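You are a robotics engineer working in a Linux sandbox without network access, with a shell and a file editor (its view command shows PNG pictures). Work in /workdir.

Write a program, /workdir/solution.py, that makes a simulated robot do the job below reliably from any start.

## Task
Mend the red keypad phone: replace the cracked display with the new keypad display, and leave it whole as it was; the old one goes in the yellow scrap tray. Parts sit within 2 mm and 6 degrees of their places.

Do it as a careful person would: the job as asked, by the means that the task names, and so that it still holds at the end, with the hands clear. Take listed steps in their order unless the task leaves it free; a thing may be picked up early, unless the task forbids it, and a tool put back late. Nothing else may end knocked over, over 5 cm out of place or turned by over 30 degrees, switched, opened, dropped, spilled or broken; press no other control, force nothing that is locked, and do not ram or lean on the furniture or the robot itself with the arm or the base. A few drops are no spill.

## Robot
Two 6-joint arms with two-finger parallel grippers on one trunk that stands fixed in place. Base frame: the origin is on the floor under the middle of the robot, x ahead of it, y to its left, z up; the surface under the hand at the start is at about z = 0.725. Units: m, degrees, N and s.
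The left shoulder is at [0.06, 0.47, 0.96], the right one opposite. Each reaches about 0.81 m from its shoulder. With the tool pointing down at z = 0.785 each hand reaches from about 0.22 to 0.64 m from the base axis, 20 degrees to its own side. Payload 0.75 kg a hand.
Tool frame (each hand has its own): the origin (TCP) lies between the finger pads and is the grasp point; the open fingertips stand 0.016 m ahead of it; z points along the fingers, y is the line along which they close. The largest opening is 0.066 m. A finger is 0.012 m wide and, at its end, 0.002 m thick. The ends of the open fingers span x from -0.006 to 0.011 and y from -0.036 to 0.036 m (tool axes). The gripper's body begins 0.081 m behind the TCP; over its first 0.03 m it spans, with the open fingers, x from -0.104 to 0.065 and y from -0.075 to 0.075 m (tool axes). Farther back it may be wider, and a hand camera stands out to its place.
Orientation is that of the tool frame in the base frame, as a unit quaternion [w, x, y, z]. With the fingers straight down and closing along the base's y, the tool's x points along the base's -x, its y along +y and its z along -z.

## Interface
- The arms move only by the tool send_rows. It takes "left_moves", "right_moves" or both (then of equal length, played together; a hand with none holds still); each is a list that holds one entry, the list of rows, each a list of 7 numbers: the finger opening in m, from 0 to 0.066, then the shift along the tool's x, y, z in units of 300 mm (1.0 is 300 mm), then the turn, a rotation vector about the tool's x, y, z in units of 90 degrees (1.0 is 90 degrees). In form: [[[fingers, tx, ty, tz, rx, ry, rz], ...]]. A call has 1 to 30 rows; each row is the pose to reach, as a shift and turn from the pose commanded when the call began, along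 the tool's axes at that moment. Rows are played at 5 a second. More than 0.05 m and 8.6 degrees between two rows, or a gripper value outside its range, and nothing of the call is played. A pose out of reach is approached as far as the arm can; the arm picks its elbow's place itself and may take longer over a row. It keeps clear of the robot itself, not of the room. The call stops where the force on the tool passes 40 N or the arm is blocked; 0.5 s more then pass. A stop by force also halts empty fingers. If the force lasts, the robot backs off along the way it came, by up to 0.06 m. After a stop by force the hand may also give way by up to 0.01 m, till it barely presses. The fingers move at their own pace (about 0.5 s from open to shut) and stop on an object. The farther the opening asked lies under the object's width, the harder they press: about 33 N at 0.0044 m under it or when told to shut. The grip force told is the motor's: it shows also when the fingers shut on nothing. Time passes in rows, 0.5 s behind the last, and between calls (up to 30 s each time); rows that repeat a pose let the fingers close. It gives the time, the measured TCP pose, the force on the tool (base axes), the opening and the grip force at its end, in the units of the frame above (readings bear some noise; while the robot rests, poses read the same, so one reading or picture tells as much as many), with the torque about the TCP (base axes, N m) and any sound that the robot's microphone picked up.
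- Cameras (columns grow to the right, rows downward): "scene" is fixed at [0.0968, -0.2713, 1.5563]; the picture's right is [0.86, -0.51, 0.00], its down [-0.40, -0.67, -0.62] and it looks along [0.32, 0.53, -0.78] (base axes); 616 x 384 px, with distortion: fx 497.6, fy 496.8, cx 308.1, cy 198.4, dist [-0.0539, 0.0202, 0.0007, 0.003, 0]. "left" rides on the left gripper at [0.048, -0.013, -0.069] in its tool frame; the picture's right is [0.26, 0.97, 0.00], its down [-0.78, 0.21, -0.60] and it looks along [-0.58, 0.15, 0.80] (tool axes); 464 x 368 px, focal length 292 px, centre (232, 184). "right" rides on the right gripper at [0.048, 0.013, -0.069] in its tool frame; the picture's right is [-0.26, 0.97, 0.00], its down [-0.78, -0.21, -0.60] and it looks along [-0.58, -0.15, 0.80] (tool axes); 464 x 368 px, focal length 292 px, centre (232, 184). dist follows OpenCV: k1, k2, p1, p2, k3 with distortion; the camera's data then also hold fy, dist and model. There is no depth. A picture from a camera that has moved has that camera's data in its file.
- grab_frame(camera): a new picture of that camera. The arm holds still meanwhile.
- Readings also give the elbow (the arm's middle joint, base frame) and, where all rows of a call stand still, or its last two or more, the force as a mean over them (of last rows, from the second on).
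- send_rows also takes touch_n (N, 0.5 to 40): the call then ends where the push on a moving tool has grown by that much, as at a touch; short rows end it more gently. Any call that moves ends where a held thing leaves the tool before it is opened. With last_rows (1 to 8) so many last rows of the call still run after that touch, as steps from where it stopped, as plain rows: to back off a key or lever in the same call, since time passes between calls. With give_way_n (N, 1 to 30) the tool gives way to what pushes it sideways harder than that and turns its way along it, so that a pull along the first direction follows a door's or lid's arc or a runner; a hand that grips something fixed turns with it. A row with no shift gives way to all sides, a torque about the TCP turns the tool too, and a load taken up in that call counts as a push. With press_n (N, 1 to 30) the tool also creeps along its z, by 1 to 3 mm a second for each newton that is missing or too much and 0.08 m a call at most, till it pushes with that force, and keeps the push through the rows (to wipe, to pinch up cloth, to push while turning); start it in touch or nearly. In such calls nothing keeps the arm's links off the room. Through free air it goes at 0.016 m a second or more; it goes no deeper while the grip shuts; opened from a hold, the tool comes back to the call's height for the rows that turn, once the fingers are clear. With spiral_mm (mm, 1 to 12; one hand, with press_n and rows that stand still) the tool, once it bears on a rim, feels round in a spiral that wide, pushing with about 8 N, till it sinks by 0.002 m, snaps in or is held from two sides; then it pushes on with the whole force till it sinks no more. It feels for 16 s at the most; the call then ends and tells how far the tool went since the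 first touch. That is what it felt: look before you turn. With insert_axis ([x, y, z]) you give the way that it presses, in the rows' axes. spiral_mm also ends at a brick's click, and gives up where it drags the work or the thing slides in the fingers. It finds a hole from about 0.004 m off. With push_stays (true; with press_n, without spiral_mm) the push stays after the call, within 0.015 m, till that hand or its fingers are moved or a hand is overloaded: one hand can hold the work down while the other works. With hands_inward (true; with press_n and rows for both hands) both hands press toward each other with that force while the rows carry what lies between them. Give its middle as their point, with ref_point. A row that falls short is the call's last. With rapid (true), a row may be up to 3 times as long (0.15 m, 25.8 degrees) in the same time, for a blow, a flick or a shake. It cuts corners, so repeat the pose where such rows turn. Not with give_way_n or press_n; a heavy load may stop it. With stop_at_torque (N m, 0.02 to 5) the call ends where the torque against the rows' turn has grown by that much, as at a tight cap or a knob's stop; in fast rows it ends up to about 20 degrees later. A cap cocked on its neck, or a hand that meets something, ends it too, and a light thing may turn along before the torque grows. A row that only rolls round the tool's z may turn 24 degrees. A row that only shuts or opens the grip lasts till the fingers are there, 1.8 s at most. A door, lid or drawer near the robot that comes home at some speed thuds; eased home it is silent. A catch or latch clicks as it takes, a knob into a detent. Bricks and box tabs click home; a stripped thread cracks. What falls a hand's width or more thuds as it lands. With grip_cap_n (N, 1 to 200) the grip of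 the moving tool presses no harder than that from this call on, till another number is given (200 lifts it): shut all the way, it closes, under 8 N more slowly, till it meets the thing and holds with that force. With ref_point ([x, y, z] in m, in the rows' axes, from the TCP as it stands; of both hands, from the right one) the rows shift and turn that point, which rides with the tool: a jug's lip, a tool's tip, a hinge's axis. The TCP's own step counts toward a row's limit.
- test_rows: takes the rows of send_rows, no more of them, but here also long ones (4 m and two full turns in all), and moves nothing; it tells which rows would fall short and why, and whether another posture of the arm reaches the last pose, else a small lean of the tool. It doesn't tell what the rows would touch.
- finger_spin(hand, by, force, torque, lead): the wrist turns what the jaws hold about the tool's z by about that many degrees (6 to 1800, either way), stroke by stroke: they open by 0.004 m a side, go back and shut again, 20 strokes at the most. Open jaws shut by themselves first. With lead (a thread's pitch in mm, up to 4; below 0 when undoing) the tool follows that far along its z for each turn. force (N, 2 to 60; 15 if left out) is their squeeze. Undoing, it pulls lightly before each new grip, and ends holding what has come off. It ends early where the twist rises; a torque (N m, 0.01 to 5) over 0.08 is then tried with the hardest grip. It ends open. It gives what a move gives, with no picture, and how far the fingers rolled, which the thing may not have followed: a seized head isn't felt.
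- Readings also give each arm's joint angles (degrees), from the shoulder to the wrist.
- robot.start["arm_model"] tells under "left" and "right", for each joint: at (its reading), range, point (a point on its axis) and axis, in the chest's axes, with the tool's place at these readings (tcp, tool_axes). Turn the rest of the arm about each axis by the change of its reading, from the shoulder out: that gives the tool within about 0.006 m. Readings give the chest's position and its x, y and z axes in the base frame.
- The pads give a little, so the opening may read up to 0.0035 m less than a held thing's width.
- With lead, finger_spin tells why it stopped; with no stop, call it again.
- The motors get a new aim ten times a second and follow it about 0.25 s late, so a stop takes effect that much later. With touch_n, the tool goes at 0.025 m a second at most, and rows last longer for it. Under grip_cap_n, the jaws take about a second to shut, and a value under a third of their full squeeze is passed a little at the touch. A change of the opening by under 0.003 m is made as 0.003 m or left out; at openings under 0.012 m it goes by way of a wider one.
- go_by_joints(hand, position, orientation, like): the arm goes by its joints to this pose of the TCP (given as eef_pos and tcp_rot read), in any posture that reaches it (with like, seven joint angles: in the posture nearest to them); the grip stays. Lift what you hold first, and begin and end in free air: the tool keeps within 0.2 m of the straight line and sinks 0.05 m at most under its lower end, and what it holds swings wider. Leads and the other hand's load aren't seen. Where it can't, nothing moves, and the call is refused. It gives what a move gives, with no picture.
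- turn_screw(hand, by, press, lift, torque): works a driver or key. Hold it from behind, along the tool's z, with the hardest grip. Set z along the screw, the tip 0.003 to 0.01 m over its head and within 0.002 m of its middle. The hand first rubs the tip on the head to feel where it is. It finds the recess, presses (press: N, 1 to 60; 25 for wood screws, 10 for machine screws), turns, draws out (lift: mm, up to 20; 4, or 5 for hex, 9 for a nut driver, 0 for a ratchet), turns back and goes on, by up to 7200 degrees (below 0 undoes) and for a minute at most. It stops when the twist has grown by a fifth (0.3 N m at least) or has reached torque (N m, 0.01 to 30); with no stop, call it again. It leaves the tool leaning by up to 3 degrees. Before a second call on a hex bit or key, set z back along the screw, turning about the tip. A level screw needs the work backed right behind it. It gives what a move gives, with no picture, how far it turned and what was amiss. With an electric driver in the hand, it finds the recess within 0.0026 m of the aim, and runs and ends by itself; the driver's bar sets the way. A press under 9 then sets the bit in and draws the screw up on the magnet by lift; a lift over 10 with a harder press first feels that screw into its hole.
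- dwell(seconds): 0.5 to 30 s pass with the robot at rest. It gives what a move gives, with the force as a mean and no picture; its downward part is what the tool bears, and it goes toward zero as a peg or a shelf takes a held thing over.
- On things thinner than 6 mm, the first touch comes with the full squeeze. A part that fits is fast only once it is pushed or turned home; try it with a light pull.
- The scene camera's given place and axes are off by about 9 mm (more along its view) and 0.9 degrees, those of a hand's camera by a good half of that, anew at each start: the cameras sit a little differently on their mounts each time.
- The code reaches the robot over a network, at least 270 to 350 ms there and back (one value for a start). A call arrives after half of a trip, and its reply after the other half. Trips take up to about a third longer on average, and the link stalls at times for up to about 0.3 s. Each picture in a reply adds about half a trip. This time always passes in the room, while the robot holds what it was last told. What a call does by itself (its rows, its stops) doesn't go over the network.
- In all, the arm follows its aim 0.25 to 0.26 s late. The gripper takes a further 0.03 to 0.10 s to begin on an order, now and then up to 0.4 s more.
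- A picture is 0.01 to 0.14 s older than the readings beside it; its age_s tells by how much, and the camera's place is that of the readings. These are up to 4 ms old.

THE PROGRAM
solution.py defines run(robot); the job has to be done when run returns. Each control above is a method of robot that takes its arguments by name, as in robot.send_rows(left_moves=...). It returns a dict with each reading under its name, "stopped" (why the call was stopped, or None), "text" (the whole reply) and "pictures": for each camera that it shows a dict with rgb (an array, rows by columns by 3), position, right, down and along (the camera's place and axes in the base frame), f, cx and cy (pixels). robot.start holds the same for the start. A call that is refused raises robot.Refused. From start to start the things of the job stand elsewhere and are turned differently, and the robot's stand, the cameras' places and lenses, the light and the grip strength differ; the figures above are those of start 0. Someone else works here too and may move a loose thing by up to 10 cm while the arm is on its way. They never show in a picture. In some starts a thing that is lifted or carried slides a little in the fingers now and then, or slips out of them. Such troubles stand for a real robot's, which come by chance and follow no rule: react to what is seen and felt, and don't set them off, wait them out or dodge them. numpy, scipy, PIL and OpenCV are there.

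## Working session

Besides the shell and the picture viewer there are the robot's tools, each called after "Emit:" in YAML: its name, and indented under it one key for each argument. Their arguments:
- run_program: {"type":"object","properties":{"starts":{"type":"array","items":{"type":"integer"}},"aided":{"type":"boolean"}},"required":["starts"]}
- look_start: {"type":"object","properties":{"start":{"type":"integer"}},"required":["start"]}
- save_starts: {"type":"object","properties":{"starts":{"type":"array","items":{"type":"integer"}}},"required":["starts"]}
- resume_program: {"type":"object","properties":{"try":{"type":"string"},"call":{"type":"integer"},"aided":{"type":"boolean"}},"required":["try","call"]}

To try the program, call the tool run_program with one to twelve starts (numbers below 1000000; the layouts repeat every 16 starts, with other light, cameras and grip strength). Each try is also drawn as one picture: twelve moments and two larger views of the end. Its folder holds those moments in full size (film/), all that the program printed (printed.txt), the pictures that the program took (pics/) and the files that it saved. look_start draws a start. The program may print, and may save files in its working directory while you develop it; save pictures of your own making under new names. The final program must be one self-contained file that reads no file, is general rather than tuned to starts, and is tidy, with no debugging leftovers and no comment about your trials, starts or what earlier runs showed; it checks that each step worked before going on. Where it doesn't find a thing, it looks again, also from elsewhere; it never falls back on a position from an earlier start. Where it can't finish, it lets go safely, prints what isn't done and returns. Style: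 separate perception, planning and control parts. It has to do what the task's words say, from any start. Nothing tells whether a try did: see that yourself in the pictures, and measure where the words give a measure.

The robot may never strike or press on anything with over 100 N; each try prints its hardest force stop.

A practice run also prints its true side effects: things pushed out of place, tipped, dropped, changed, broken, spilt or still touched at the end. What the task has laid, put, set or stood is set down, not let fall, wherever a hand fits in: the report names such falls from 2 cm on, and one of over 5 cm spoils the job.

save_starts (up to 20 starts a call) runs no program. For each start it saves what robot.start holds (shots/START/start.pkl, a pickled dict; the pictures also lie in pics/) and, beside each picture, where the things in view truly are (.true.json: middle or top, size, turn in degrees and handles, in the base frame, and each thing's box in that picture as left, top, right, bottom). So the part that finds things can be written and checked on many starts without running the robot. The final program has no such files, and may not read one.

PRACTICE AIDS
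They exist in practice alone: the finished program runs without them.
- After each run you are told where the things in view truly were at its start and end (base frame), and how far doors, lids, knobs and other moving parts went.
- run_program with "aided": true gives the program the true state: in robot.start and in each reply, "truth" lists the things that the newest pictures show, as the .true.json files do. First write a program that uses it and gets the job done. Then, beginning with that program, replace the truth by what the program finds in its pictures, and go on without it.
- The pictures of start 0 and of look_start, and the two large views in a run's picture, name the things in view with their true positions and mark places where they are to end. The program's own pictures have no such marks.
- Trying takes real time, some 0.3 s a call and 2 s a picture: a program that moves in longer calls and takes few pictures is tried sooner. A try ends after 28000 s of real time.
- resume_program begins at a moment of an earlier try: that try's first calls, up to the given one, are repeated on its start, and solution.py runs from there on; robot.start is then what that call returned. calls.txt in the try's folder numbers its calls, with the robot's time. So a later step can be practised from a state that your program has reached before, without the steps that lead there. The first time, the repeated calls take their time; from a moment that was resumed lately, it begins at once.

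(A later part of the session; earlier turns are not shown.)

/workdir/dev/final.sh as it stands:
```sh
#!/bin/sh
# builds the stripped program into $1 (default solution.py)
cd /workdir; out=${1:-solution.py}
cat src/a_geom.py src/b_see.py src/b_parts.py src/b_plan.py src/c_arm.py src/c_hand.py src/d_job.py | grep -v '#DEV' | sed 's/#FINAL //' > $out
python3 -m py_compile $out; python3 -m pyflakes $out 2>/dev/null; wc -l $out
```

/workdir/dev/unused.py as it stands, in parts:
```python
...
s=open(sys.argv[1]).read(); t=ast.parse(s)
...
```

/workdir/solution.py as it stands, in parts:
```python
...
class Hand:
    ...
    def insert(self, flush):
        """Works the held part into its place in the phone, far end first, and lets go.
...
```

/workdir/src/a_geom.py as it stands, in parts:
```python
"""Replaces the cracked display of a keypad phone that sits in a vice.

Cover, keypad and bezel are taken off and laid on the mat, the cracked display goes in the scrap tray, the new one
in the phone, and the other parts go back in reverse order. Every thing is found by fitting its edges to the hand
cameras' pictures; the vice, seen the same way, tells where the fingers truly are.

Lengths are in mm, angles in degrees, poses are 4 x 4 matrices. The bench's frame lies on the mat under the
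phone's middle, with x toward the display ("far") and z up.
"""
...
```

```bash
cd /workdir && cat src/b_see.py | grep -v '#DEV'; dev/final.sh tmp/final_try.py; python3 dev/unused.py tmp/final_try.py; awk 'length>130{print FILENAME": "FNR": "length}' tmp/final_try.py; cat dev/sum.sh
```

```text
# -------------------------------------------------------------- perception

BRIGHT = np.array([1.0, 1.0, 1.0]) / 3
RED = np.array([1.0, -0.5, -0.5])
GREEN = np.array([-0.5, 1.0, -0.5])
YELLOW = np.array([0.6, 0.2, -0.8])
BLUE_ON_GREEN = np.array([0.0, -1.0, 1.0])
STEEL = np.array([1.1, -0.425, -0.425])
STEEL_ON_BLUE = np.array([1.0, 0.0, -1.0])
ANY = np.zeros(3)


def contrast(step, tint):
    """How much a step in colour rises along `tint`; for the tint ANY, its size."""
    return np.where(tint.any(-1), (step * tint).sum(-1), 0.5 * np.linalg.norm(step, axis=-1))


class Edges:
    """Sample points of a thing's edges. Across each, toward the inside, the colour rises along `tint`."""

    def __init__(self, points, along, outward, tint):
        self.points = np.array(points, float)
        self.along, self.outward, self.tint = (
            np.array(np.broadcast_to(a, self.points.shape), float) for a in (along, outward, tint))

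    def __add__(self, other):
        return Edges(*(np.vstack([a, b]) for a, b in zip(self.fields(), other.fields())))

    def fields(self):
        return self.points, self.along, self.outward, self.tint

    def where(self, keep):
        return Edges(*(a[keep] for a in self.fields()))

    def untinted(self):
        return Edges(self.points, self.along, self.outward, ANY)

    def moved(self, m):
        r = m[:3, :3].T
        return Edges(apply(m, self.points), self.along @ r, self.outward @ r, self.tint)

    def faces(self, eye):
        return ((eye - self.points) * self.outward).sum(1) > 0

    def silhouette(self, eye, bottom):
        """The outline of an upright prism with this top: walls that face the eye show the end that is farther from it."""
        points = self.points.copy()
        points[self.faces(eye) == (eye[2] > bottom), 2] = bottom
        return Edges(points, self.along, self.outward, self.tint)

    def not_behind(self, eye, low, high):
        """The edges that a box from `low` to `high` leaves in sight."""
        a, b = ((np.array(corner) - self.points) / (eye - self.points + 1e-9) for corner in (low, high))
        return self.where(np.maximum(np.minimum(a, b).max(1), 0) > np.maximum(a, b).min(1))


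def rectangle(x0, x1, half_width, z, tint, y=0.0, radius=1.5, spacing=1.3, sides=(0, 1, 2, 3)):
    """Edges of a level rectangle with round corners; its sides are numbered left, near, right, far."""
    corners = np.array([(x1 - radius, half_width - radius), (x0 + radius, half_width - radius),
                        (x0 + radius, radius - half_width), (x1 - radius, radius - half_width)]) + (0, y)
    points, angles = [], []
    for k in sides:
        side = corners[(k + 1) % 4] - corners[k]
        arc = int(radius * np.pi / 2 / spacing) if radius > 2 else 0
        count = max(2, int(np.linalg.norm(side) / spacing))
        points += [corners[k]] * arc + [corners[k] + side * (i + 0.5) / count for i in range(count)]
        angles += [k + (i + 0.5) / arc for i in range(arc)] + [k + 1] * count
    angles = np.array(angles) * np.pi / 2
    outward = np.c_[np.cos(angles), np.sin(angles), np.zeros(len(angles))]
    return Edges(np.c_[points, np.full(len(points), z)] + radius * outward, np.cross((0, 0, 1), outward), outward, tint)


def block(x0, x1, half_width, z0, z1):
    return np.array([(x, y, z) for z in (z0, z1) for x in (x0, x1) for y in (-half_width, half_width)], float)


def finger_edges(opening):
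    edges = None
    back = np.linspace(2, 34, 24)[:, None]
    for side in (-1, 1):
        y = side * (opening / 2 - 0.1)
        far, near = np.array([-0.357, side * 0.1, -1]), np.array([0.207, side * 0.427, -1])
        end = np.linspace(-3.4, 3.4, 10)[:, None] * (1, 0, 0) + (0, y, 0)
        finger = (Edges(end, (1, 0, 0), (0, 0, 1), -BRIGHT)
                  + Edges((-FINGER_HALF, y, 0) + back * far, far, (-1, 0, 0), -BRIGHT)
                  + Edges((FINGER_HALF, y + side * FINGER_THICK, 0) + back * near, near, (1, 0, 0), -BRIGHT))
        edges = finger if edges is None else edges + finger
    return edges


def finger_points(opening, lengths, sides=(-1, 1)):
    """Points round the fingers, at these lengths behind their ends."""
    return np.array([(x + slope * t, side * (opening / 2 + depth + flare * t), -t)
                     for side in sides for t in lengths for x, slope in ((-FINGER_HALF, -0.36), (0, 0), (FINGER_HALF, 0.21))
                     for depth, flare in ((0, 0.1), (FINGER_THICK, 0.43))])


class Match:
    """A fitted pose (thing to camera), and how much of the thing's outline bears it out."""

    def __init__(self, found, seen, in_sight, points):
        self.pose, self.seen, self.in_sight = found, seen, in_sight
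        self.share, self.whole = seen / max(in_sight, 1), seen / points

    def good(self, least=0.6):
        return self.seen >= 50 and self.share >= least


class View:
    """One picture."""

    def __init__(self, picture):
        self.image = cv2.GaussianBlur(picture["rgb"].astype(np.float32), (0, 0), 0.7)
        self.focal = picture["f"]
        self.centre = np.array([picture["cx"], picture["cy"]]) - 0.5
        self.barrel = picture["dist"][0] if "dist" in picture else 0.0
        self.camera = pose(square_up(np.array([picture["right"], picture["down"], picture["along"]]).T),
                           np.array(picture["position"]) * 1000)
        self.hidden = np.ones(self.image.shape[:2], np.uint8)
        self.hidden[3:-3, 3:-3] = 0

    def project(self, points):
        flat = points[..., :2] / np.maximum(points[..., 2:], 1.0)
        return flat * (1 + self.barrel * np.minimum((flat ** 2).sum(-1, keepdims=True), 1)) * self.focal + self.centre

    @staticmethod
    def sample(image, pixels, kind=cv2.INTER_LINEAR):
        grid = np.clip(pixels.reshape(len(pixels), -1, 2), -9, 9999).astype(np.float32)
        values = cv2.remap(image, grid, None, kind, borderMode=cv2.BORDER_REPLICATE)
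        return values.reshape(pixels.shape[:-1] + image.shape[2:])

    def shadow_of(self, points, margin=3):
        mask = np.zeros_like(self.hidden)
        hull = cv2.convexHull(np.clip(self.project(points), -4000, 4000).round().astype(np.int32))
        cv2.fillConvexPoly(mask, hull, 1)
        return cv2.dilate(mask, np.ones((2 * margin + 1, 2 * margin + 1)))

    def hide_fingers(self, mount, opening):
        for side in (-1, 1):
            self.hidden |= self.shadow_of(apply(mount, finger_points(opening, (0, 55), [side])))

    def normals(self, edges):
        """Pixels of edges given in the camera's frame, and their outward normals in the picture."""
        pixels = self.project(edges.points)
        along = unit(self.project(edges.points + 0.1 * edges.along) - pixels)
        normals = along[:, ::-1] * (1, -1)
        outward = self.project(edges.points + 0.1 * edges.outward) - pixels
        return pixels, normals * np.where((normals * outward).sum(1) < 0, -1, 1)[:, None]

    def search(self, edges, reach, weakest=5.0):
        """For each edge point: where the picture's edge lies, if one is found within `reach` pixels."""
        pixels, normals = self.normals(edges)
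        spots = np.arange(-reach - 1, reach + 1.01, 0.25)
        lines = pixels[:, None] + spots[:, None] * normals[:, None]
        profile = self.sample(self.image, lines)
        blocked = self.sample(self.hidden, lines[:, 4:-4], cv2.INTER_NEAREST) > 0
        spots, drop = spots[4:-4], np.where(blocked, 0, contrast(profile[:, :-8] - profile[:, 8:], edges.tint[:, None]))
        best = (drop * (1 - 0.4 * (spots / reach) ** 2)).argmax(1)
        peak = drop[np.arange(len(drop)), best]
        weight = np.clip(drop - 0.7 * peak[:, None], 0, None) * (np.abs(spots - spots[best][:, None]) < 2)
        offset = (weight * spots).sum(1) / (weight.sum(1) + 1e-9)
        middle = len(spots) // 2
        seen = ~blocked[:, max(middle - 6, 0):middle + 7].any(1)
        found = seen & (peak > weakest) & (best > 0) & (best < len(spots) - 1)
        return pixels + offset[:, None] * normals, normals, seen, found

    def fit(self, model, guess, sigma, reaches=(8, 5, 3, 3), start=None):
        """Fits the edges model(eye). `sigma` tells how far (mm, degrees, in the thing's axes) `guess` may be off."""
        m = guess if start is None else start
        prior = np.diag(1 / np.array(sigma, float) ** 2)
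        for reach in reaches:
            edges = model(inverse(m)[:3, 3])
            targets, normals, seen, found = self.search(edges.moved(m), reach)
            scale = max(0.45, reach / 6)
            for _ in range(5):
                points = apply(m, edges.points)
                miss = ((self.project(points) - targets) * normals).sum(1)
                depth = np.maximum(points[:, 2:], 1.0)
                slope = np.c_[normals, -(normals * points[:, :2] / depth).sum(1)] * self.focal / depth @ m[:3, :3]
                jac = np.c_[slope, np.radians(np.cross(edges.points, slope))]
                weight = found / (1 + (miss / scale) ** 2) / (3 * scale) ** 2
                info = jac.T @ (jac * weight[:, None]) + prior
                m = m @ to_pose(-np.linalg.solve(info, jac.T @ (weight * miss) + prior @ to_six(inverse(guess) @ m)))
        good = ((found & (np.abs(miss) < 1.0)) * np.where(edges.tint.any(1), 1.0, 0.85)).sum()
        return Match(m, good, seen.sum(), len(seen))

    def scan(self, model, guess, spans, spacing, width=2.0):
        """The shift of `guess` (along the thing's axes) at which its edges stand out best, to about `width` pixels."""
        axes = [np.arange(-int(s / spacing), int(s / spacing) + 1) * spacing for s in spans]
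        shifts = np.stack(np.meshgrid(*axes, indexing="ij"), -1).reshape(-1, 3)
        edges = model(inverse(guess)[:3, 3]).moved(guess)
        image = cv2.GaussianBlur(self.image, (0, 0), width * 0.7)
        step = width * self.normals(edges)[1]
        pixels = self.project(edges.points + (shifts @ guess[:3, :3].T)[:, None])
        drop = contrast(self.sample(image, pixels - step) - self.sample(image, pixels + step), edges.tint)
        scores = (np.tanh(drop / 25) * (self.sample(self.hidden, pixels, cv2.INTER_NEAREST) == 0)).mean(1)
        return guess @ shift(*shifts[scores.argmax()])

    def sweep(self, model, frame, span, cell, count=4):
        """Likely poses, with their scores, of a thing that lies turned any way within `span` of the origin of `frame`."""
        size, border = 2 * int(span / cell) + 1, int(100 / cell)
        axis = (np.arange(size + 2 * border) - size // 2 - border) * cell
        grid = np.stack(np.meshgrid(axis, axis, [0.0], indexing="ij"), -1)[:, :, 0]
        blurred = cv2.GaussianBlur(self.image, (0, 0), 0.5 * cell * self.focal / np.linalg.norm(frame[:3, 3]))
        blurred[self.hidden > 0] = np.nan

        @functools.lru_cache(None)
        def plan(z, tint):
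            colours = self.sample(blurred, self.project(apply(frame, grid + (0, 0, z))))
            return colours @ np.float32(tint) / 20 if any(tint) else colours / 60

        def beside(point, tint):
            i, j = np.round(point[:2] / cell).astype(int) + border
            return plan(2 * round(point[2] / 2), tuple(tint))[i:i + size, j:j + size]

        yaws = np.arange(0, 360, 6)
        scores = np.zeros((len(yaws), size, size), np.float32)
        for score, yaw in zip(scores, yaws):
            edges = model(inverse(frame @ turn(z=yaw))[:3, 3]).moved(turn(z=yaw))
            edges = edges.where(np.linspace(0, len(edges.points) - 1, 70).astype(int))
            for point, out, tint in zip(edges.points, 1.2 * cell * edges.outward, edges.tint):
                drop = beside(point - out, tint) - beside(point + out, tint)
                drop = drop if tint.any() else np.linalg.norm(drop, axis=2)
                score += np.where(np.isnan(drop), 0, np.clip(drop, -1, 1)) / 70
        likely = []
        for _ in range(count):
            k, i, j = np.unravel_index(scores.argmax(), scores.shape)
            likely.append((frame @ shift(axis[i + border], axis[j + border]) @ turn(z=yaws[k]), scores[k, i, j]))
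            scores[np.arange(k - 5, k + 6) % len(yaws), max(i - 5, 0):i + 6, max(j - 5, 0):j + 6] = -1
        return likely


def find_mount(view, nominal, opening):
    """Pose of the fingertips in the camera's frame, from the fingers' own outline."""
    edges = finger_edges(opening)
    start = view.scan(lambda eye: edges, nominal, (14, 12, 16), 1.5, 3.0)
    return view.fit(lambda eye: edges, nominal, (6, 6, 8, 0.4, 0.4, 0.4), (10, 6, 4, 3, 3), start=start)


class Bearings:
    """Where the fingertips truly are on the bench (origin: on the mat under the phone's middle).

    The joints read wrong by nearly constant angles. These and the bench's place are fitted
    to all sightings of the vice; what the last sighting leaves over is carried along.
    """

    def __init__(self, kin, bench):
        self.kin, self.first = kin, bench
        self.values = np.zeros(12)
        self.bench = bench
        self.sightings = []

    def add(self, joints, tip):
        self.sightings = [s for s in self.sightings if np.abs(s[0] - joints).max() > 3][-14:] + [(joints, tip)]
        loose = np.array([1.2, 1.0, 1.0, 1.0, 3.0, 3.0, 20, 20, 6, 0.4, 0.4, 4])

        def residuals(x):
            into = inverse(self.first @ to_pose(x[6:]))
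            misses = [to_six(inverse(t) @ into @ self.kin.forward(q + x[:6])) / (0.8, 0.8, 0.8, 0.2, 0.2, 0.2)
                      for q, t in self.sightings]
            return np.r_[np.concatenate(misses), x / loose]

        self.values = least_squares(residuals, self.values, 3)
        self.bench = self.kin.forward(joints + self.values[:6]) @ inverse(tip)

    def follow(self, moved):
        """Takes the bench's frame along with a vice that has moved."""
        self.first, self.bench = self.first @ to_pose(self.values[6:]) @ moved, self.bench @ moved
        self.values[6:] = 0
        self.sightings = [(joints, inverse(moved) @ tip) for joints, tip in self.sightings]

    def tip(self, joints):
        return inverse(self.bench) @ self.kin.forward(joints + self.values[:6])

    def joints_for(self, tip, near):
        return self.kin.joints_for(self.bench @ tip, near + self.values[:6]) - self.values[:6]

    def posture_for(self, tip, bend=50.0):
        """The joint angles for a pose, with the elbow up and the wrist bent the way of `bend` (above 0: down)."""
        swing = self.kin.swing(self.bench @ tip)
        joints = self.joints_for(tip, np.array([45.0, 20.0, 80.0, 0.0, bend, swing - np.copysign(180, swing)]))
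        return (joints + 180) % 360 - 180
1883 tmp/final_try.py
once: ['run', '__add__']
attrs never read: set()
unused in sweep {'score'}
undefined: set()
#!/bin/sh
# brief account of the last N runs
cd /workdir; date
for d in $(ls -d runs/* | tail -${1:-1}); do echo "== $d"; grep -E "^(STEP|PLAN|DROP|TROUBLE|END|WATCH|Trace|  File|[A-Za-z]*Error)|released|pressed|TEXT" $d/log.txt | grep -v "heard: \(pop\|snap\)'\]" | cut -c1-150; done
```

```bash
cd /workdir && python3 - <<'E'
import sys; sys.path.insert(0,'dev')
p='src/a_geom.py'; s=open(p).read()
old=s[:s.index('Lengths are in mm')]
new='''"""Replaces the cracked display of a keypad phone that sits in a vice.

Cover, keypad and bezel are taken off and laid on the mat, the cracked display goes in the scrap tray, the new one
in the phone, and the other parts go back in reverse order. Every thing is found by fitting its edges to the hand
cameras' pictures; the vice, seen the same way, tells where the fingers truly are. A thing that has been moved or
has slipped from the fingers is sought again, and one that lies face down is passed to the other hand to turn it.

'''
open(p,'w').write(s.replace(old,new))
E
dev/final.sh; python3 dev/unused.py solution.py; awk 'length>130{print FILENAME": "FNR": "length}' solution.py; grep -nE "log\(|dev_|open\(|#DEV|#FINAL|truth" solution.py; tail -15 solution.py; cp solution.py old/final_b.py
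```

```text
1884 solution.py
once: ['run', '__add__']
attrs never read: set()
unused in sweep {'score'}
undefined: set()
                if self.worker():
                    self.worker().retire()
                return
            except Trouble as trouble:
                print(f"trouble: {trouble}")


def run(robot):
    repair = Repair(robot)
    try:
        repair.carry_out()
    finally:
        repair.withdraw()
    for _, thing, words in repair.to_do:
        print("not done:", words.format(thing.name))
```

Emit:
run_program:
  starts: [200,201,202,203,204,205,206,207,208,209,210,212]

```text
start 200: the program ran to its end; ended at 569 s after 391 calls; force stops 0; side effects: none; picture: runs/082_start200/film.png
truly, at the start (base frame, m): new keypad display middle [0.367, -0.125, 0.738], turned -90.0 degrees; grey keypad middle [0.342, -0.03, 0.763], turned -90.0 degrees; keypad phone body middle [0.37, -0.03, 0.753], turned -90.0 degrees; steel display bezel middle [0.391, -0.03, 0.76], turned -90.0 degrees; red front cover middle [0.37, -0.03, 0.76], turned -90.0 degrees; cracked display middle [0.391, -0.03, 0.758], turned -90.0 degrees; scrap top [0.37, -0.21, 0.733], turned -90.0 degrees; phone vice middle [0.37, -0.03, 0.742], turned -90.0 degrees; yellow scrap tray middle [0.37, -0.21, 0.74], turned -90.0 degrees; green repair mat middle [0.37, -0.03, 0.73], turned -90.0 degrees; charger switch middle [0.525, -0.35, 0.747], turned to -12.0 degrees (shut -12.0, open 12.0); battery charger middle [0.57, -0.32, 0.737], turned -90.0 degrees; red screwdriver middle [0.57, -0.187, 0.732], turned -86.0 degrees; spare battery middle [0.55, 0.065, 0.727], turned -84.0 degrees; spare battery middle [0.562, -0.02, 0.727], turned -93.0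 degrees; spare battery middle [0.574, -0.105, 0.727], turned -88.0 degrees
truly, at the end (base frame, m): new keypad display middle [0.391, -0.03, 0.758], turned -90.0 degrees; grey keypad middle [0.343, -0.03, 0.763], turned -90.0 degrees; keypad phone body middle [0.37, -0.03, 0.753], turned -90.0 degrees; steel display bezel middle [0.392, -0.03, 0.76], turned -90.0 degrees; red front cover middle [0.37, -0.03, 0.76], turned -90.0 degrees; cracked display middle [0.373, -0.208, 0.735], turned -150.0 degrees; scrap top [0.37, -0.21, 0.733], turned -90.0 degrees; yellow scrap tray middle [0.37, -0.21, 0.74], turned -90.0 degrees; charger switch middle [0.525, -0.35, 0.747], turned to -12.0 degrees (shut -12.0, open 12.0); battery charger middle [0.57, -0.32, 0.737], turned -90.0 degrees; phone vice middle [0.37, -0.03, 0.742], turned -90.0 degrees; heat knob middle [0.563, -0.657, 0.761], turned to 0.0 degrees (shut 0.0, open 120.0); green repair mat middle [0.37, -0.03, 0.73], turned -90.0 degrees; spare battery middle [0.574, -0.105, 0.727], turned -88.0 degrees
truly, parts that move: charger switch turns from -12 (shut) to 12 (open) degrees: -12 at the start, -12 to -12 on the way, -12 at the end; heat knob turns from 0 (shut) to 120 (open) degrees: 0 at the start, 0 to 0 on the way, 0 at the end
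trouble: a move ended early (stopped in row 3 (right hand): the held thing left the tool; the commanded pose is now the measured one)
trouble: a move ended early (stopped in row 13 (right hand): the held thing left the tool; the commanded pose is now the measured one)

start 201: the program ran to its end; ended at 481 s after 331 calls; force stops 0; side effects: none; picture: runs/082_start201/film.png
truly, at the start (base frame, m): new keypad display middle [0.467, -0.125, 0.738], turned -90.0 degrees; grey keypad middle [0.442, -0.03, 0.763], turned -90.0 degrees; keypad phone body middle [0.47, -0.03, 0.753], turned -90.0 degrees; steel display bezel middle [0.491, -0.03, 0.76], turned -90.0 degrees; red front cover middle [0.47, -0.03, 0.76], turned -90.0 degrees; cracked display middle [0.491, -0.03, 0.758], turned -90.0 degrees; scrap top [0.47, -0.21, 0.733], turned -90.0 degrees; phone vice middle [0.47, -0.03, 0.742], turned -90.0 degrees; green repair mat middle [0.47, -0.03, 0.73], turned -90.0 degrees; yellow scrap tray middle [0.47, -0.21, 0.74], turned -90.0 degrees; spare battery middle [0.65, 0.065, 0.727], turned -84.0 degrees; charger switch middle [0.625, -0.35, 0.747], turned to -12.0 degrees (shut -12.0, open 12.0); spare battery middle [0.662, -0.02, 0.727], turned -93.0 degrees; red screwdriver middle [0.67, -0.187, 0.732], turned -86.0 degrees
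truly, at the end (base frame, m): new keypad display middle [0.491, -0.029, 0.758], turned -90.0 degrees; grey keypad middle [0.442, -0.029, 0.763], turned -91.0 degrees; keypad phone body middle [0.469, -0.029, 0.753], turned -90.0 degrees; steel display bezel middle [0.491, -0.029, 0.76], turned -91.0 degrees; red front cover middle [0.469, -0.029, 0.76], turned -90.0 degrees; cracked display middle [0.475, -0.209, 0.735], turned -150.0 degrees; scrap top [0.47, -0.21, 0.733], turned -90.0 degrees; yellow scrap tray middle [0.47, -0.21, 0.74], turned -90.0 degrees; charger switch middle [0.625, -0.35, 0.747], turned to -12.0 degrees (shut -12.0, open 12.0); battery charger middle [0.67, -0.32, 0.737], turned -90.0 degrees; phone vice middle [0.469, -0.029, 0.742], turned -90.0 degrees; red screwdriver middle [0.67, -0.187, 0.732], turned -86.0 degrees
truly, parts that move: charger switch turns from -12 (shut) to 12 (open) degrees: -12 at the start, -12 to -12 on the way, -12 at the end
trouble: a move ended early (stopped in row 5 (left hand): the held thing left the tool; the commanded pose is now the measured one)

start 202: the program ran to its end; ended at 513 s after 368 calls; force stops 0; side effects: none; picture: runs/082_start202/film.png
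truly, at the start (base frame, m): new keypad display middle [0.518, 0.025, 0.738], turned -90.0 degrees; grey keypad middle [0.493, 0.12, 0.763], turned -90.0 degrees; keypad phone body middle [0.52, 0.12, 0.753], turned -90.0 degrees; steel display bezel middle [0.542, 0.12, 0.76], turned -90.0 degrees; red front cover middle [0.52, 0.12, 0.76], turned -90.0 degrees; cracked display middle [0.542, 0.12, 0.758], turned -90.0 degrees; scrap top [0.52, -0.06, 0.733], turned -90.0 degrees; yellow scrap tray middle [0.52, -0.06, 0.74], turned -90.0 degrees; phone vice middle [0.52, 0.12, 0.742], turned -90.0 degrees; green repair mat middle [0.52, 0.12, 0.73], turned -90.0 degrees; charger switch middle [0.675, -0.2, 0.747], turned to -12.0 degrees (shut -12.0, open 12.0)
truly, at the end (base frame, m): new keypad display middle [0.541, 0.12, 0.758], turned -90.0 degrees; grey keypad middle [0.492, 0.12, 0.763], turned -90.0 degrees; keypad phone body middle [0.519, 0.12, 0.753], turned -90.0 degrees; steel display bezel middle [0.541, 0.12, 0.76], turned -90.0 degrees; red front cover middle [0.519, 0.12, 0.76], turned -90.0 degrees; cracked display middle [0.522, -0.064, 0.735], turned -126.0 degrees; scrap top [0.52, -0.06, 0.733], turned -90.0 degrees; phone vice middle [0.519, 0.12, 0.742], turned -90.0 degrees; green repair mat middle [0.52, 0.12, 0.73], turned -90.0 degrees; yellow scrap tray middle [0.52, -0.06, 0.74], turned -90.0 degrees; charger switch middle [0.675, -0.2, 0.747], turned to -12.0 degrees (shut -12.0, open 12.0)
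truly, parts that move: charger switch turns from -12 (shut) to 12 (open) degrees: -12 at the start, -12 to -12 on the way, -12 at the end; stand rest turns from -15 (shut) to 30 (open) degrees: 0 at the start, 0 to 0 on the way, 0 at the end

start 203: the program ran to its end; ended at 521 s after 342 calls; force stops 0; side effects: none; picture: runs/082_start203/film.png
truly, at the start (base frame, m): new keypad display middle [0.418, 0.025, 0.738], turned -90.0 degrees; grey keypad middle [0.393, 0.12, 0.763], turned -90.0 degrees; keypad phone body middle [0.42, 0.12, 0.753], turned -90.0 degrees; steel display bezel middle [0.442, 0.12, 0.76], turned -90.0 degrees; red front cover middle [0.42, 0.12, 0.76], turned -90.0 degrees; cracked display middle [0.442, 0.12, 0.758], turned -90.0 degrees; scrap top [0.42, -0.06, 0.733], turned -90.0 degrees; spare battery middle [0.6, 0.215, 0.727], turned -84.0 degrees; phone vice middle [0.42, 0.12, 0.742], turned -90.0 degrees; green repair mat middle [0.42, 0.12, 0.73], turned -90.0 degrees; yellow scrap tray middle [0.42, -0.06, 0.74], turned -90.0 degrees; spare battery middle [0.612, 0.13, 0.727], turned -93.0 degrees; stand rest middle [0.703, 0.542, 0.764], turned to 0.0 degrees (shut -15.0, open 30.0); yellow cleaning sponge middle [0.715, 0.165, 0.733]; phone stand middle [0.722, 0.53, 0.74], turned -152.0 degrees; spare battery middle [0.624, 0.045, 0.727], turned -88.0 degrees
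truly, at the end (base frame, m): new keypad display middle [0.441, 0.12, 0.758], turned -90.0 degrees; grey keypad middle [0.392, 0.12, 0.763], turned -90.0 degrees; keypad phone body middle [0.42, 0.12, 0.753], turned -90.0 degrees; steel display bezel middle [0.441, 0.12, 0.76], turned -90.0 degrees; red front cover middle [0.42, 0.12, 0.76], turned -90.0 degrees; phone vice middle [0.42, 0.12, 0.742], turned -90.0 degrees; green repair mat middle [0.42, 0.12, 0.73], turned -90.0 degrees; heat knob middle [0.613, -0.507, 0.761], turned to 0.0 degrees (shut 0.0, open 120.0); charger switch middle [0.575, -0.2, 0.747], turned to -12.0 degrees (shut -12.0, open 12.0); spare battery middle [0.6, 0.215, 0.727], turned -84.0 degrees; yellow scrap tray middle [0.42, -0.06, 0.74], turned -90.0 degrees; battery charger middle [0.62, -0.17, 0.737], turned -90.0 degrees; spare battery middle [0.612, 0.13, 0.727], turned -93.0 degrees
truly, parts that move: stand rest turns from -15 (shut) to 30 (open) degrees: 0 at the start, 0 to 0 on the way, 0 at the end; charger switch turns from -12 (shut) to 12 (open) degrees: -12 at the start, -12 to -12 on the way, -12 at the end; heat knob turns from 0 (shut) to 120 (open) degrees: 0 at the start, 0 to 0 on the way, 0 at the end
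trouble: a move ended early (stopped in row 7 (left hand): the held thing left the tool; the commanded pose is now the measured one)
trouble: a move ended early (stopped in row 4 (left hand): the held thing left the tool; the commanded pose is now the measured one)

start 204: the program ran to its end; ended at 443 s after 302 calls; force stops 0; side effects: none; picture: runs/082_start204/film.png
truly, at the start (base frame, m): new keypad display middle [0.418, 0.075, 0.738], turned -90.0 degrees; grey keypad middle [0.393, 0.17, 0.763], turned -90.0 degrees; keypad phone body middle [0.42, 0.17, 0.753], turned -90.0 degrees; steel display bezel middle [0.442, 0.17, 0.76], turned -90.0 degrees; red front cover middle [0.42, 0.17, 0.76], turned -90.0 degrees; cracked display middle [0.442, 0.17, 0.758], turned -90.0 degrees; scrap top [0.42, -0.01, 0.733], turned -90.0 degrees; phone vice middle [0.42, 0.17, 0.742], turned -90.0 degrees; green repair mat middle [0.42, 0.17, 0.73], turned -90.0 degrees; spare battery middle [0.6, 0.265, 0.727], turned -84.0 degrees; yellow scrap tray middle [0.42, -0.01, 0.74], turned -90.0 degrees; spare battery middle [0.612, 0.18, 0.727], turned -93.0 degrees; spare battery middle [0.624, 0.095, 0.727], turned -88.0 degrees; yellow cleaning sponge middle [0.715, 0.215, 0.733]; red screwdriver middle [0.62, 0.013, 0.732], turned -86.0 degrees; charger switch middle [0.575, -0.15, 0.747], turned to -12.0 degrees (shut -12.0, open 12.0)
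truly, at the end (base frame, m): new keypad display middle [0.441, 0.17, 0.758], turned -90.0 degrees; grey keypad middle [0.392, 0.17, 0.763], turned -90.0 degrees; keypad phone body middle [0.42, 0.17, 0.753], turned -90.0 degrees; steel display bezel middle [0.441, 0.17, 0.76], turned -91.0 degrees; red front cover middle [0.42, 0.17, 0.76], turned -90.0 degrees; cracked display middle [0.422, -0.011, 0.735], turned -138.0 degrees; scrap top [0.42, -0.01, 0.733], turned -90.0 degrees; phone vice middle [0.42, 0.17, 0.742], turned -90.0 degrees; green repair mat middle [0.42, 0.17, 0.73], turned -90.0 degrees; heat knob middle [0.613, -0.457, 0.761], turned to 0.0 degrees (shut 0.0, open 120.0); spare battery middle [0.6, 0.265, 0.727], turned -84.0 degrees; charger switch middle [0.575, -0.15, 0.747], turned to -12.0 degrees (shut -12.0, open 12.0); spare battery middle [0.612, 0.18, 0.727], turned -93.0 degrees
truly, parts that move: charger switch turns from -12 (shut) to 12 (open) degrees: -12 at the start, -12 to -12 on the way, -12 at the end; heat knob turns from 0 (shut) to 120 (open) degrees: 0 at the start, 0 to 0 on the way, 0 at the end; stand rest turns from -15 (shut) to 30 (open) degrees: 0 at the start, 0 to 0 on the way, 0 at the end

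start 205: the program ran to its end; ended at 573 s after 400 calls; force stops 0; side effects: none; picture: runs/082_start205/film.png
truly, at the start (base frame, m): new keypad display middle [0.417, -0.125, 0.738], turned -90.0 degrees; grey keypad middle [0.392, -0.03, 0.763], turned -90.0 degrees; keypad phone body middle [0.42, -0.03, 0.753], turned -90.0 degrees; steel display bezel middle [0.441, -0.03, 0.76], turned -90.0 degrees; red front cover middle [0.42, -0.03, 0.76], turned -90.0 degrees; cracked display middle [0.441, -0.03, 0.758], turned -90.0 degrees; phone vice middle [0.42, -0.03, 0.742], turned -90.0 degrees; green repair mat middle [0.42, -0.03, 0.73], turned -90.0 degrees; yellow scrap tray middle [0.331, -0.156, 0.74], turned -179.0 degrees; spare battery middle [0.6, 0.065, 0.727], turned -84.0 degrees; charger switch middle [0.575, -0.35, 0.747], turned to -12.0 degrees (shut -12.0, open 12.0); red screwdriver middle [0.62, -0.187, 0.732], turned -86.0 degrees; spare battery middle [0.612, -0.02, 0.727], turned -93.0 degrees; battery charger middle [0.62, -0.32, 0.737], turned -90.0 degrees; spare battery middle [0.624, -0.105, 0.727], turned -88.0 degrees
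truly, at the end (base frame, m): new keypad display middle [0.441, -0.03, 0.758], turned -90.0 degrees; grey keypad middle [0.392, -0.03, 0.763], turned -90.0 degrees; keypad phone body middle [0.42, -0.03, 0.753], turned -90.0 degrees; steel display bezel middle [0.441, -0.03, 0.76], turned -90.0 degrees; red front cover middle [0.42, -0.03, 0.76], turned -90.0 degrees; cracked display middle [0.332, -0.153, 0.735], turned -167.0 degrees; scrap top [0.331, -0.156, 0.733], turned -179.0 degrees; charger switch middle [0.575, -0.35, 0.747], turned to -12.0 degrees (shut -12.0, open 12.0); yellow scrap tray middle [0.331, -0.156, 0.74], turned -179.0 degrees; battery charger middle [0.62, -0.32, 0.737], turned -90.0 degrees; red screwdriver middle [0.62, -0.187, 0.732], turned -86.0 degrees; phone vice middle [0.42, -0.03, 0.742], turned -90.0 degrees; green repair mat middle [0.42, -0.03, 0.73], turned -90.0 degrees
truly, parts that move: charger switch turns from -12 (shut) to 12 (open) degrees: -12 at the start, -12 to -12 on the way, -12 at the end; stand rest turns from -15 (shut) to 30 (open) degrees: 0 at the start, 0 to 0 on the way, 0 at the end

start 206: the program ran to its end; ended at 475 s after 334 calls; force stops 0; side effects: none; picture: runs/082_start206/film.png
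truly, at the start (base frame, m): new keypad display middle [0.467, -0.025, 0.738], turned -90.0 degrees; grey keypad middle [0.442, 0.07, 0.763], turned -90.0 degrees; keypad phone body middle [0.47, 0.07, 0.753], turned -90.0 degrees; steel display bezel middle [0.491, 0.07, 0.76], turned -90.0 degrees; red front cover middle [0.47, 0.07, 0.76], turned -90.0 degrees; cracked display middle [0.491, 0.07, 0.758], turned -90.0 degrees; scrap top [0.47, -0.11, 0.733], turned -90.0 degrees; phone vice middle [0.47, 0.07, 0.742], turned -90.0 degrees; green repair mat middle [0.47, 0.07, 0.73], turned -90.0 degrees; spare battery middle [0.65, 0.165, 0.727], turned -84.0 degrees; yellow scrap tray middle [0.47, -0.11, 0.74], turned -90.0 degrees; spare battery middle [0.662, 0.08, 0.727], turned -93.0 degrees; spare battery middle [0.674, -0.005, 0.727], turned -88.0 degrees; red screwdriver middle [0.67, -0.087, 0.732], turned -86.0 degrees; yellow cleaning sponge middle [0.765, 0.115, 0.733]
truly, at the end (base frame, m): new keypad display middle [0.491, 0.07, 0.758], turned -90.0 degrees; grey keypad middle [0.442, 0.07, 0.763], turned -90.0 degrees; keypad phone body middle [0.47, 0.07, 0.753], turned -90.0 degrees; steel display bezel middle [0.491, 0.07, 0.76], turned -89.0 degrees; red front cover middle [0.47, 0.07, 0.76], turned -90.0 degrees; cracked display middle [0.476, -0.113, 0.735], turned -138.0 degrees; yellow scrap tray middle [0.47, -0.11, 0.74], turned -90.0 degrees; charger switch middle [0.625, -0.25, 0.747], turned to -12.0 degrees (shut -12.0, open 12.0); phone vice middle [0.47, 0.07, 0.742], turned -90.0 degrees; green repair mat middle [0.47, 0.07, 0.73], turned -90.0 degrees; heat knob middle [0.663, -0.557, 0.761], turned to 0.0 degrees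 (shut 0.0, open 120.0); battery charger middle [0.67, -0.22, 0.737], turned -90.0 degrees
truly, parts that move: charger switch turns from -12 (shut) to 12 (open) degrees: -12 at the start, -12 to -12 on the way, -12 at the end; heat knob turns from 0 (shut) to 120 (open) degrees: 0 at the start, 0 to 0 on the way, 0 at the end; stand rest turns from -15 (shut) to 30 (open) degrees: 0 at the start, 0 to 0 on the way, 0 at the end

start 207: the program ran to its end; ended at 627 s after 450 calls; force stops 0; side effects: none; picture: runs/082_start207/film.png
truly, at the start (base frame, m): new keypad display middle [0.467, -0.025, 0.738], turned -90.0 degrees; grey keypad middle [0.443, 0.07, 0.763], turned -90.0 degrees; keypad phone body middle [0.47, 0.07, 0.753], turned -90.0 degrees; steel display bezel middle [0.492, 0.07, 0.76], turned -90.0 degrees; red front cover middle [0.47, 0.07, 0.76], turned -90.0 degrees; cracked display middle [0.492, 0.07, 0.758], turned -90.0 degrees; scrap top [0.47, -0.11, 0.733], turned -90.0 degrees; phone vice middle [0.47, 0.07, 0.742], turned -90.0 degrees; yellow scrap tray middle [0.47, -0.11, 0.74], turned -90.0 degrees; green repair mat middle [0.47, 0.07, 0.73], turned -90.0 degrees; spare battery middle [0.65, 0.165, 0.727], turned -84.0 degrees; spare battery middle [0.662, 0.08, 0.727], turned -93.0 degrees; charger switch middle [0.625, -0.25, 0.747], turned to -12.0 degrees (shut -12.0, open 12.0); red screwdriver middle [0.67, -0.087, 0.732], turned -86.0 degrees; battery charger middle [0.67, -0.22, 0.737], turned -90.0 degrees; spare battery middle [0.674, -0.005, 0.727], turned -88.0 degrees
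truly, at the end (base frame, m): new keypad display middle [0.492, 0.07, 0.758], turned -90.0 degrees; grey keypad middle [0.443, 0.069, 0.763], turned -90.0 degrees; keypad phone body middle [0.471, 0.069, 0.753], turned -90.0 degrees; steel display bezel middle [0.492, 0.069, 0.76], turned -90.0 degrees; red front cover middle [0.471, 0.069, 0.76], turned -90.0 degrees; cracked display middle [0.475, -0.114, 0.735], turned -138.0 degrees; scrap top [0.47, -0.11, 0.733], turned -90.0 degrees; yellow scrap tray middle [0.47, -0.11, 0.74], turned -90.0 degrees; charger switch middle [0.625, -0.25, 0.747], turned to -12.0 degrees (shut -12.0, open 12.0); phone vice middle [0.471, 0.069, 0.742], turned -90.0 degrees; green repair mat middle [0.47, 0.07, 0.73], turned -90.0 degrees; heat knob middle [0.663, -0.557, 0.761], turned to 0.0 degrees (shut 0.0, open 120.0); battery charger middle [0.67, -0.22, 0.737], turned -90.0 degrees
truly, parts that move: charger switch turns from -12 (shut) to 12 (open) degrees: -12 at the start, -12 to -12 on the way, -12 at the end; heat knob turns from 0 (shut) to 120 (open) degrees: 0 at the start, 0 to 0 on the way, 0 at the end
trouble: a move ended early (stopped in row 10 (left hand): the held thing left the tool; the commanded pose is now the measured one)
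trouble: the fingers do not get round the bezel

start 208: the program ran to its end; ended at 512 s after 340 calls; force stops 0; side effects: none; picture: runs/082_start208/film.png
truly, at the start (base frame, m): new keypad display middle [0.368, 0.075, 0.738], turned -90.0 degrees; grey keypad middle [0.343, 0.17, 0.763], turned -90.0 degrees; keypad phone body middle [0.37, 0.17, 0.753], turned -90.0 degrees; steel display bezel middle [0.392, 0.17, 0.76], turned -90.0 degrees; red front cover middle [0.37, 0.17, 0.76], turned -90.0 degrees; cracked display middle [0.392, 0.17, 0.758], turned -90.0 degrees; scrap top [0.37, -0.01, 0.733], turned -90.0 degrees; yellow scrap tray middle [0.37, -0.01, 0.74], turned -90.0 degrees; charger switch middle [0.525, -0.15, 0.747], turned to -12.0 degrees (shut -12.0, open 12.0); spare battery middle [0.55, 0.265, 0.727], turned -84.0 degrees; phone vice middle [0.37, 0.17, 0.742], turned -90.0 degrees; red screwdriver middle [0.57, 0.013, 0.732], turned -86.0 degrees; green repair mat middle [0.37, 0.17, 0.73], turned -90.0 degrees; battery charger middle [0.57, -0.12, 0.737], turned -90.0 degrees; spare battery middle [0.562, 0.18, 0.727], turned -93.0 degrees; spare battery middle [0.574, 0.095, 0.727], turned -88.0 degrees
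truly, at the end (base frame, m): new keypad display middle [0.391, 0.17, 0.758], turned -90.0 degrees; grey keypad middle [0.342, 0.17, 0.763], turned -90.0 degrees; keypad phone body middle [0.37, 0.17, 0.753], turned -90.0 degrees; steel display bezel middle [0.391, 0.17, 0.76], turned -91.0 degrees; red front cover middle [0.37, 0.17, 0.76], turned -90.0 degrees; cracked display middle [0.371, -0.011, 0.735], turned -138.0 degrees; phone vice middle [0.37, 0.17, 0.742], turned -90.0 degrees; green repair mat middle [0.37, 0.17, 0.73], turned -90.0 degrees; heat knob middle [0.563, -0.457, 0.761], turned to 0.0 degrees (shut 0.0, open 120.0); spare battery middle [0.55, 0.265, 0.727], turned -84.0 degrees; charger switch middle [0.525, -0.15, 0.747], turned to -12.0 degrees (shut -12.0, open 12.0); spare battery middle [0.562, 0.18, 0.727], turned -93.0 degrees; battery charger middle [0.57, -0.12, 0.737], turned -90.0 degrees; yellow cleaning sponge middle [0.665, 0.215, 0.733]; yellow scrap tray middle [0.37, -0.01, 0.74], turned -90.0 degrees; spare battery middle [0.574, 0.095, 0.727], turned -88.0 degrees
truly, parts that move: charger switch turns from -12 (shut) to 12 (open) degrees: -12 at the start, -12 to -12 on the way, -12 at the end; heat knob turns from 0 (shut) to 120 (open) degrees: 0 at the start, 0 to 0 on the way, 0 at the end; stand rest turns from -15 (shut) to 30 (open) degrees: 0 at the start, 0 to 0 on the way, 0 at the end
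trouble: a move ended early (stopped in row 10 (left hand): the held thing left the tool; the commanded pose is now the measured one)

start 209: the program ran to its end; ended at 444 s after 297 calls; force stops 0; side effects: none; picture: runs/082_start209/film.png
truly, at the start (base frame, m): new keypad display middle [0.467, -0.025, 0.738], turned -90.0 degrees; grey keypad middle [0.443, 0.07, 0.763], turned -90.0 degrees; keypad phone body middle [0.47, 0.07, 0.753], turned -90.0 degrees; steel display bezel middle [0.492, 0.07, 0.76], turned -90.0 degrees; red front cover middle [0.47, 0.07, 0.76], turned -90.0 degrees; cracked display middle [0.492, 0.07, 0.758], turned -90.0 degrees; scrap top [0.47, -0.11, 0.733], turned -90.0 degrees; phone vice middle [0.47, 0.07, 0.742], turned -90.0 degrees; green repair mat middle [0.47, 0.07, 0.73], turned -90.0 degrees; yellow scrap tray middle [0.47, -0.11, 0.74], turned -90.0 degrees; spare battery middle [0.65, 0.165, 0.727], turned -84.0 degrees; charger switch middle [0.625, -0.25, 0.747], turned to -12.0 degrees (shut -12.0, open 12.0); spare battery middle [0.662, 0.08, 0.727], turned -93.0 degrees; red screwdriver middle [0.67, -0.087, 0.732], turned -86.0 degrees; battery charger middle [0.67, -0.22, 0.737], turned -90.0 degrees
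truly, at the end (base frame, m): new keypad display middle [0.491, 0.07, 0.758], turned -90.0 degrees; grey keypad middle [0.442, 0.07, 0.763], turned -90.0 degrees; keypad phone body middle [0.47, 0.07, 0.753], turned -90.0 degrees; steel display bezel middle [0.491, 0.07, 0.76], turned -90.0 degrees; red front cover middle [0.47, 0.07, 0.76], turned -90.0 degrees; cracked display middle [0.475, -0.115, 0.735], turned -138.0 degrees; scrap top [0.47, -0.11, 0.733], turned -90.0 degrees; yellow scrap tray middle [0.47, -0.11, 0.74], turned -90.0 degrees; charger switch middle [0.625, -0.25, 0.747], turned to -12.0 degrees (shut -12.0, open 12.0); phone vice middle [0.47, 0.07, 0.742], turned -90.0 degrees; green repair mat middle [0.47, 0.07, 0.73], turned -90.0 degrees; heat knob middle [0.663, -0.557, 0.761], turned to 0.0 degrees (shut 0.0, open 120.0); battery charger middle [0.67, -0.22, 0.737], turned -90.0 degrees
truly, parts that move: charger switch turns from -12 (shut) to 12 (open) degrees: -12 at the start, -12 to -12 on the way, -12 at the end; heat knob turns from 0 (shut) to 120 (open) degrees: 0 at the start, 0 to 0 on the way, 0 at the end; stand rest turns from -15 (shut) to 30 (open) degrees: 0 at the start, 0 to 0 on the way, 0 at the end

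start 210: the program ran to its end; ended at 490 s after 332 calls; force stops 0; side effects: none; picture: runs/082_start210/film.png
truly, at the start (base frame, m): new keypad display middle [0.367, -0.075, 0.738], turned -90.0 degrees; grey keypad middle [0.343, 0.02, 0.763], turned -90.0 degrees; keypad phone body middle [0.37, 0.02, 0.753], turned -90.0 degrees; steel display bezel middle [0.392, 0.02, 0.76], turned -90.0 degrees; red front cover middle [0.37, 0.02, 0.76], turned -90.0 degrees; cracked display middle [0.392, 0.02, 0.758], turned -90.0 degrees; scrap top [0.37, -0.16, 0.733], turned -90.0 degrees; phone vice middle [0.37, 0.02, 0.742], turned -90.0 degrees; green repair mat middle [0.37, 0.02, 0.73], turned -90.0 degrees; yellow scrap tray middle [0.37, -0.16, 0.74], turned -90.0 degrees; spare battery middle [0.55, 0.115, 0.727], turned -84.0 degrees; spare battery middle [0.562, 0.03, 0.727], turned -93.0 degrees; charger switch middle [0.525, -0.3, 0.747], turned to -12.0 degrees (shut -12.0, open 12.0); red screwdriver middle [0.57, -0.137, 0.732], turned -86.0 degrees; battery charger middle [0.57, -0.27, 0.737], turned -90.0 degrees; spare battery middle [0.574, -0.055, 0.727], turned -88.0 degrees
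truly, at the end (base frame, m): new keypad display middle [0.391, 0.02, 0.758], turned -90.0 degrees; grey keypad middle [0.342, 0.02, 0.763], turned -90.0 degrees; keypad phone body middle [0.37, 0.02, 0.753], turned -90.0 degrees; steel display bezel middle [0.391, 0.02, 0.76], turned -91.0 degrees; red front cover middle [0.37, 0.02, 0.76], turned -90.0 degrees; cracked display middle [0.373, -0.159, 0.735], turned -138.0 degrees; charger switch middle [0.525, -0.3, 0.747], turned to -12.0 degrees (shut -12.0, open 12.0); yellow scrap tray middle [0.37, -0.16, 0.74], turned -90.0 degrees; battery charger middle [0.57, -0.27, 0.737], turned -90.0 degrees; heat knob middle [0.563, -0.607, 0.761], turned to 0.0 degrees (shut 0.0, open 120.0); red screwdriver middle [0.57, -0.137, 0.732], turned -86.0 degrees; spare battery middle [0.55, 0.115, 0.727], turned -84.0 degrees; phone vice middle [0.37, 0.02, 0.742], turned -90.0 degrees; green repair mat middle [0.37, 0.02, 0.73], turned -90.0 degrees
truly, parts that move: charger switch turns from -12 (shut) to 12 (open) degrees: -12 at the start, -12 to -12 on the way, -12 at the end; heat knob turns from 0 (shut) to 120 (open) degrees: 0 at the start, 0 to 0 on the way, 0 at the end

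start 212: the program ran to its end; ended at 681 s after 467 calls; force stops 0; side effects: none; picture: runs/082_start212/film.png
truly, at the start (base frame, m): new keypad display middle [0.317, -0.075, 0.738], turned -90.0 degrees; grey keypad middle [0.293, 0.02, 0.763], turned -90.0 degrees; keypad phone body middle [0.32, 0.02, 0.753], turned -90.0 degrees; steel display bezel middle [0.342, 0.02, 0.76], turned -90.0 degrees; red front cover middle [0.32, 0.02, 0.76], turned -90.0 degrees; cracked display middle [0.342, 0.02, 0.758], turned -90.0 degrees; scrap top [0.332, -0.166, 0.733], turned -81.0 degrees; yellow scrap tray middle [0.332, -0.166, 0.74], turned -81.0 degrees; charger switch middle [0.475, -0.3, 0.747], turned to -12.0 degrees (shut -12.0, open 12.0); phone vice middle [0.32, 0.02, 0.742], turned -90.0 degrees; green repair mat middle [0.32, 0.02, 0.73], turned -90.0 degrees; battery charger middle [0.52, -0.27, 0.737], turned -90.0 degrees; red screwdriver middle [0.52, -0.137, 0.732], turned -86.0 degrees; spare battery middle [0.5, 0.115, 0.727], turned -84.0 degrees; spare battery middle [0.512, 0.03, 0.727], turned -93.0 degrees; spare battery middle [0.524, -0.055, 0.727], turned -88.0 degrees
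truly, at the end (base frame, m): new keypad display middle [0.341, 0.02, 0.758], turned -90.0 degrees; grey keypad middle [0.292, 0.02, 0.763], turned -90.0 degrees; keypad phone body middle [0.32, 0.02, 0.753], turned -90.0 degrees; steel display bezel middle [0.342, 0.02, 0.76], turned -90.0 degrees; red front cover middle [0.32, 0.02, 0.76], turned -90.0 degrees; cracked display middle [0.33, -0.164, 0.735], turned -92.0 degrees; scrap top [0.332, -0.166, 0.733], turned -80.0 degrees; charger switch middle [0.475, -0.3, 0.747], turned to -12.0 degrees (shut -12.0, open 12.0); battery charger middle [0.52, -0.27, 0.737], turned -90.0 degrees; yellow scrap tray middle [0.332, -0.166, 0.74], turned -80.0 degrees; stand rest middle [0.603, 0.442, 0.764], turned to 0.0 degrees (shut -15.0, open 30.0); heat knob middle [0.513, -0.607, 0.761], turned to 0.0 degrees (shut 0.0, open 120.0); cleaning brush middle [0.58, 0.525, 0.735], turned -136.0 degrees; phone stand middle [0.622, 0.43, 0.74], turned -152.0 degrees; red screwdriver middle [0.52, -0.137, 0.732], turned -86.0 degrees; green circuit board middle [0.606, 0.509, 0.726], turned -103.0 degrees
truly, parts that move: charger switch turns from -12 (shut) to 12 (open) degrees: -12 at the start, -12 to -12 on the way, -12 at the end; heat knob turns from 0 (shut) to 120 (open) degrees: 0 at the start, 0 to 0 on the way, 0 at the end; stand rest turns from -15 (shut) to 30 (open) degrees: 0 at the start, 0 to 0 on the way, 0 at the end
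trouble: the cover does not go home
```

```bash
cd /workdir; ls runs/082_start203 runs/082_start203/film; ls runs/082_start203/pics | wc -l; ls runs/082_start203/pics | grep png | head -100 | tr '\n' ' '; cat runs/082_start203/printed.txt
```

```text
runs/082_start203:
calls.txt
film
film.png
pics
printed.txt
solution.py

runs/082_start203/film:
00_0s.png
01_25s.png
02_51s.png
03_77s.png
04_101s.png
05_133s.png
06_175s.png
07_218s.png
08_271s.png
09_343s.png
10_425s.png
11_521s.png
182
000_left.png 000_right.png 000_scene.png 005_left.png 006_left.png 008_left.png 011_left.png 013_left.png 018_left.png 023_left.png 028_left.png 032_left.png 044_left.png 048_left.png 052_left.png 057_left.png 062_left.png 066_left.png 078_left.png 082_left.png 087_left.png 095_left.png 100_left.png 104_left.png 115_left.png 119_left.png 124_left.png 132_left.png 137_left.png 144_left.png 146_left.png 149_left.png 151_left.png 155_left.png 160_left.png 164_left.png 168_left.png 169_left.png 179_left.png 180_left.png 184_left.png 186_left.png 190_left.png 198_left.png 209_left.png 211_left.png 214_left.png 216_left.png 220_left.png 224_left.png 229_left.png 232_left.png 234_left.png 238_left.png 241_left.png 243_left.png 247_left.png 249_left.png 255_left.png 257_left.png 259_left.png 263_left.png 268_left.png 272_left.png 275_left.png 277_left.png 282_left.png 284_left.png 289_left.png 302_left.png 304_left.png 306_left.png 311_left.png 318_left.png 322_left.png 326_left.png 328_left.png 332_left.png 334_left.png 340_left.png 342_left.png 344_left.png 348_left.png 352_left.png 357_left.png 360_left.png 362_left.png 366_left.png 368_left.png 374_left.png 384_left.png trouble: a move ended early (stopped in row 7 (left hand): the held thing left the tool; the commanded pose is now the measured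 one)
trouble: a move ended early (stopped in row 4 (left hand): the held thing left the tool; the commanded pose is now the measured one)
```

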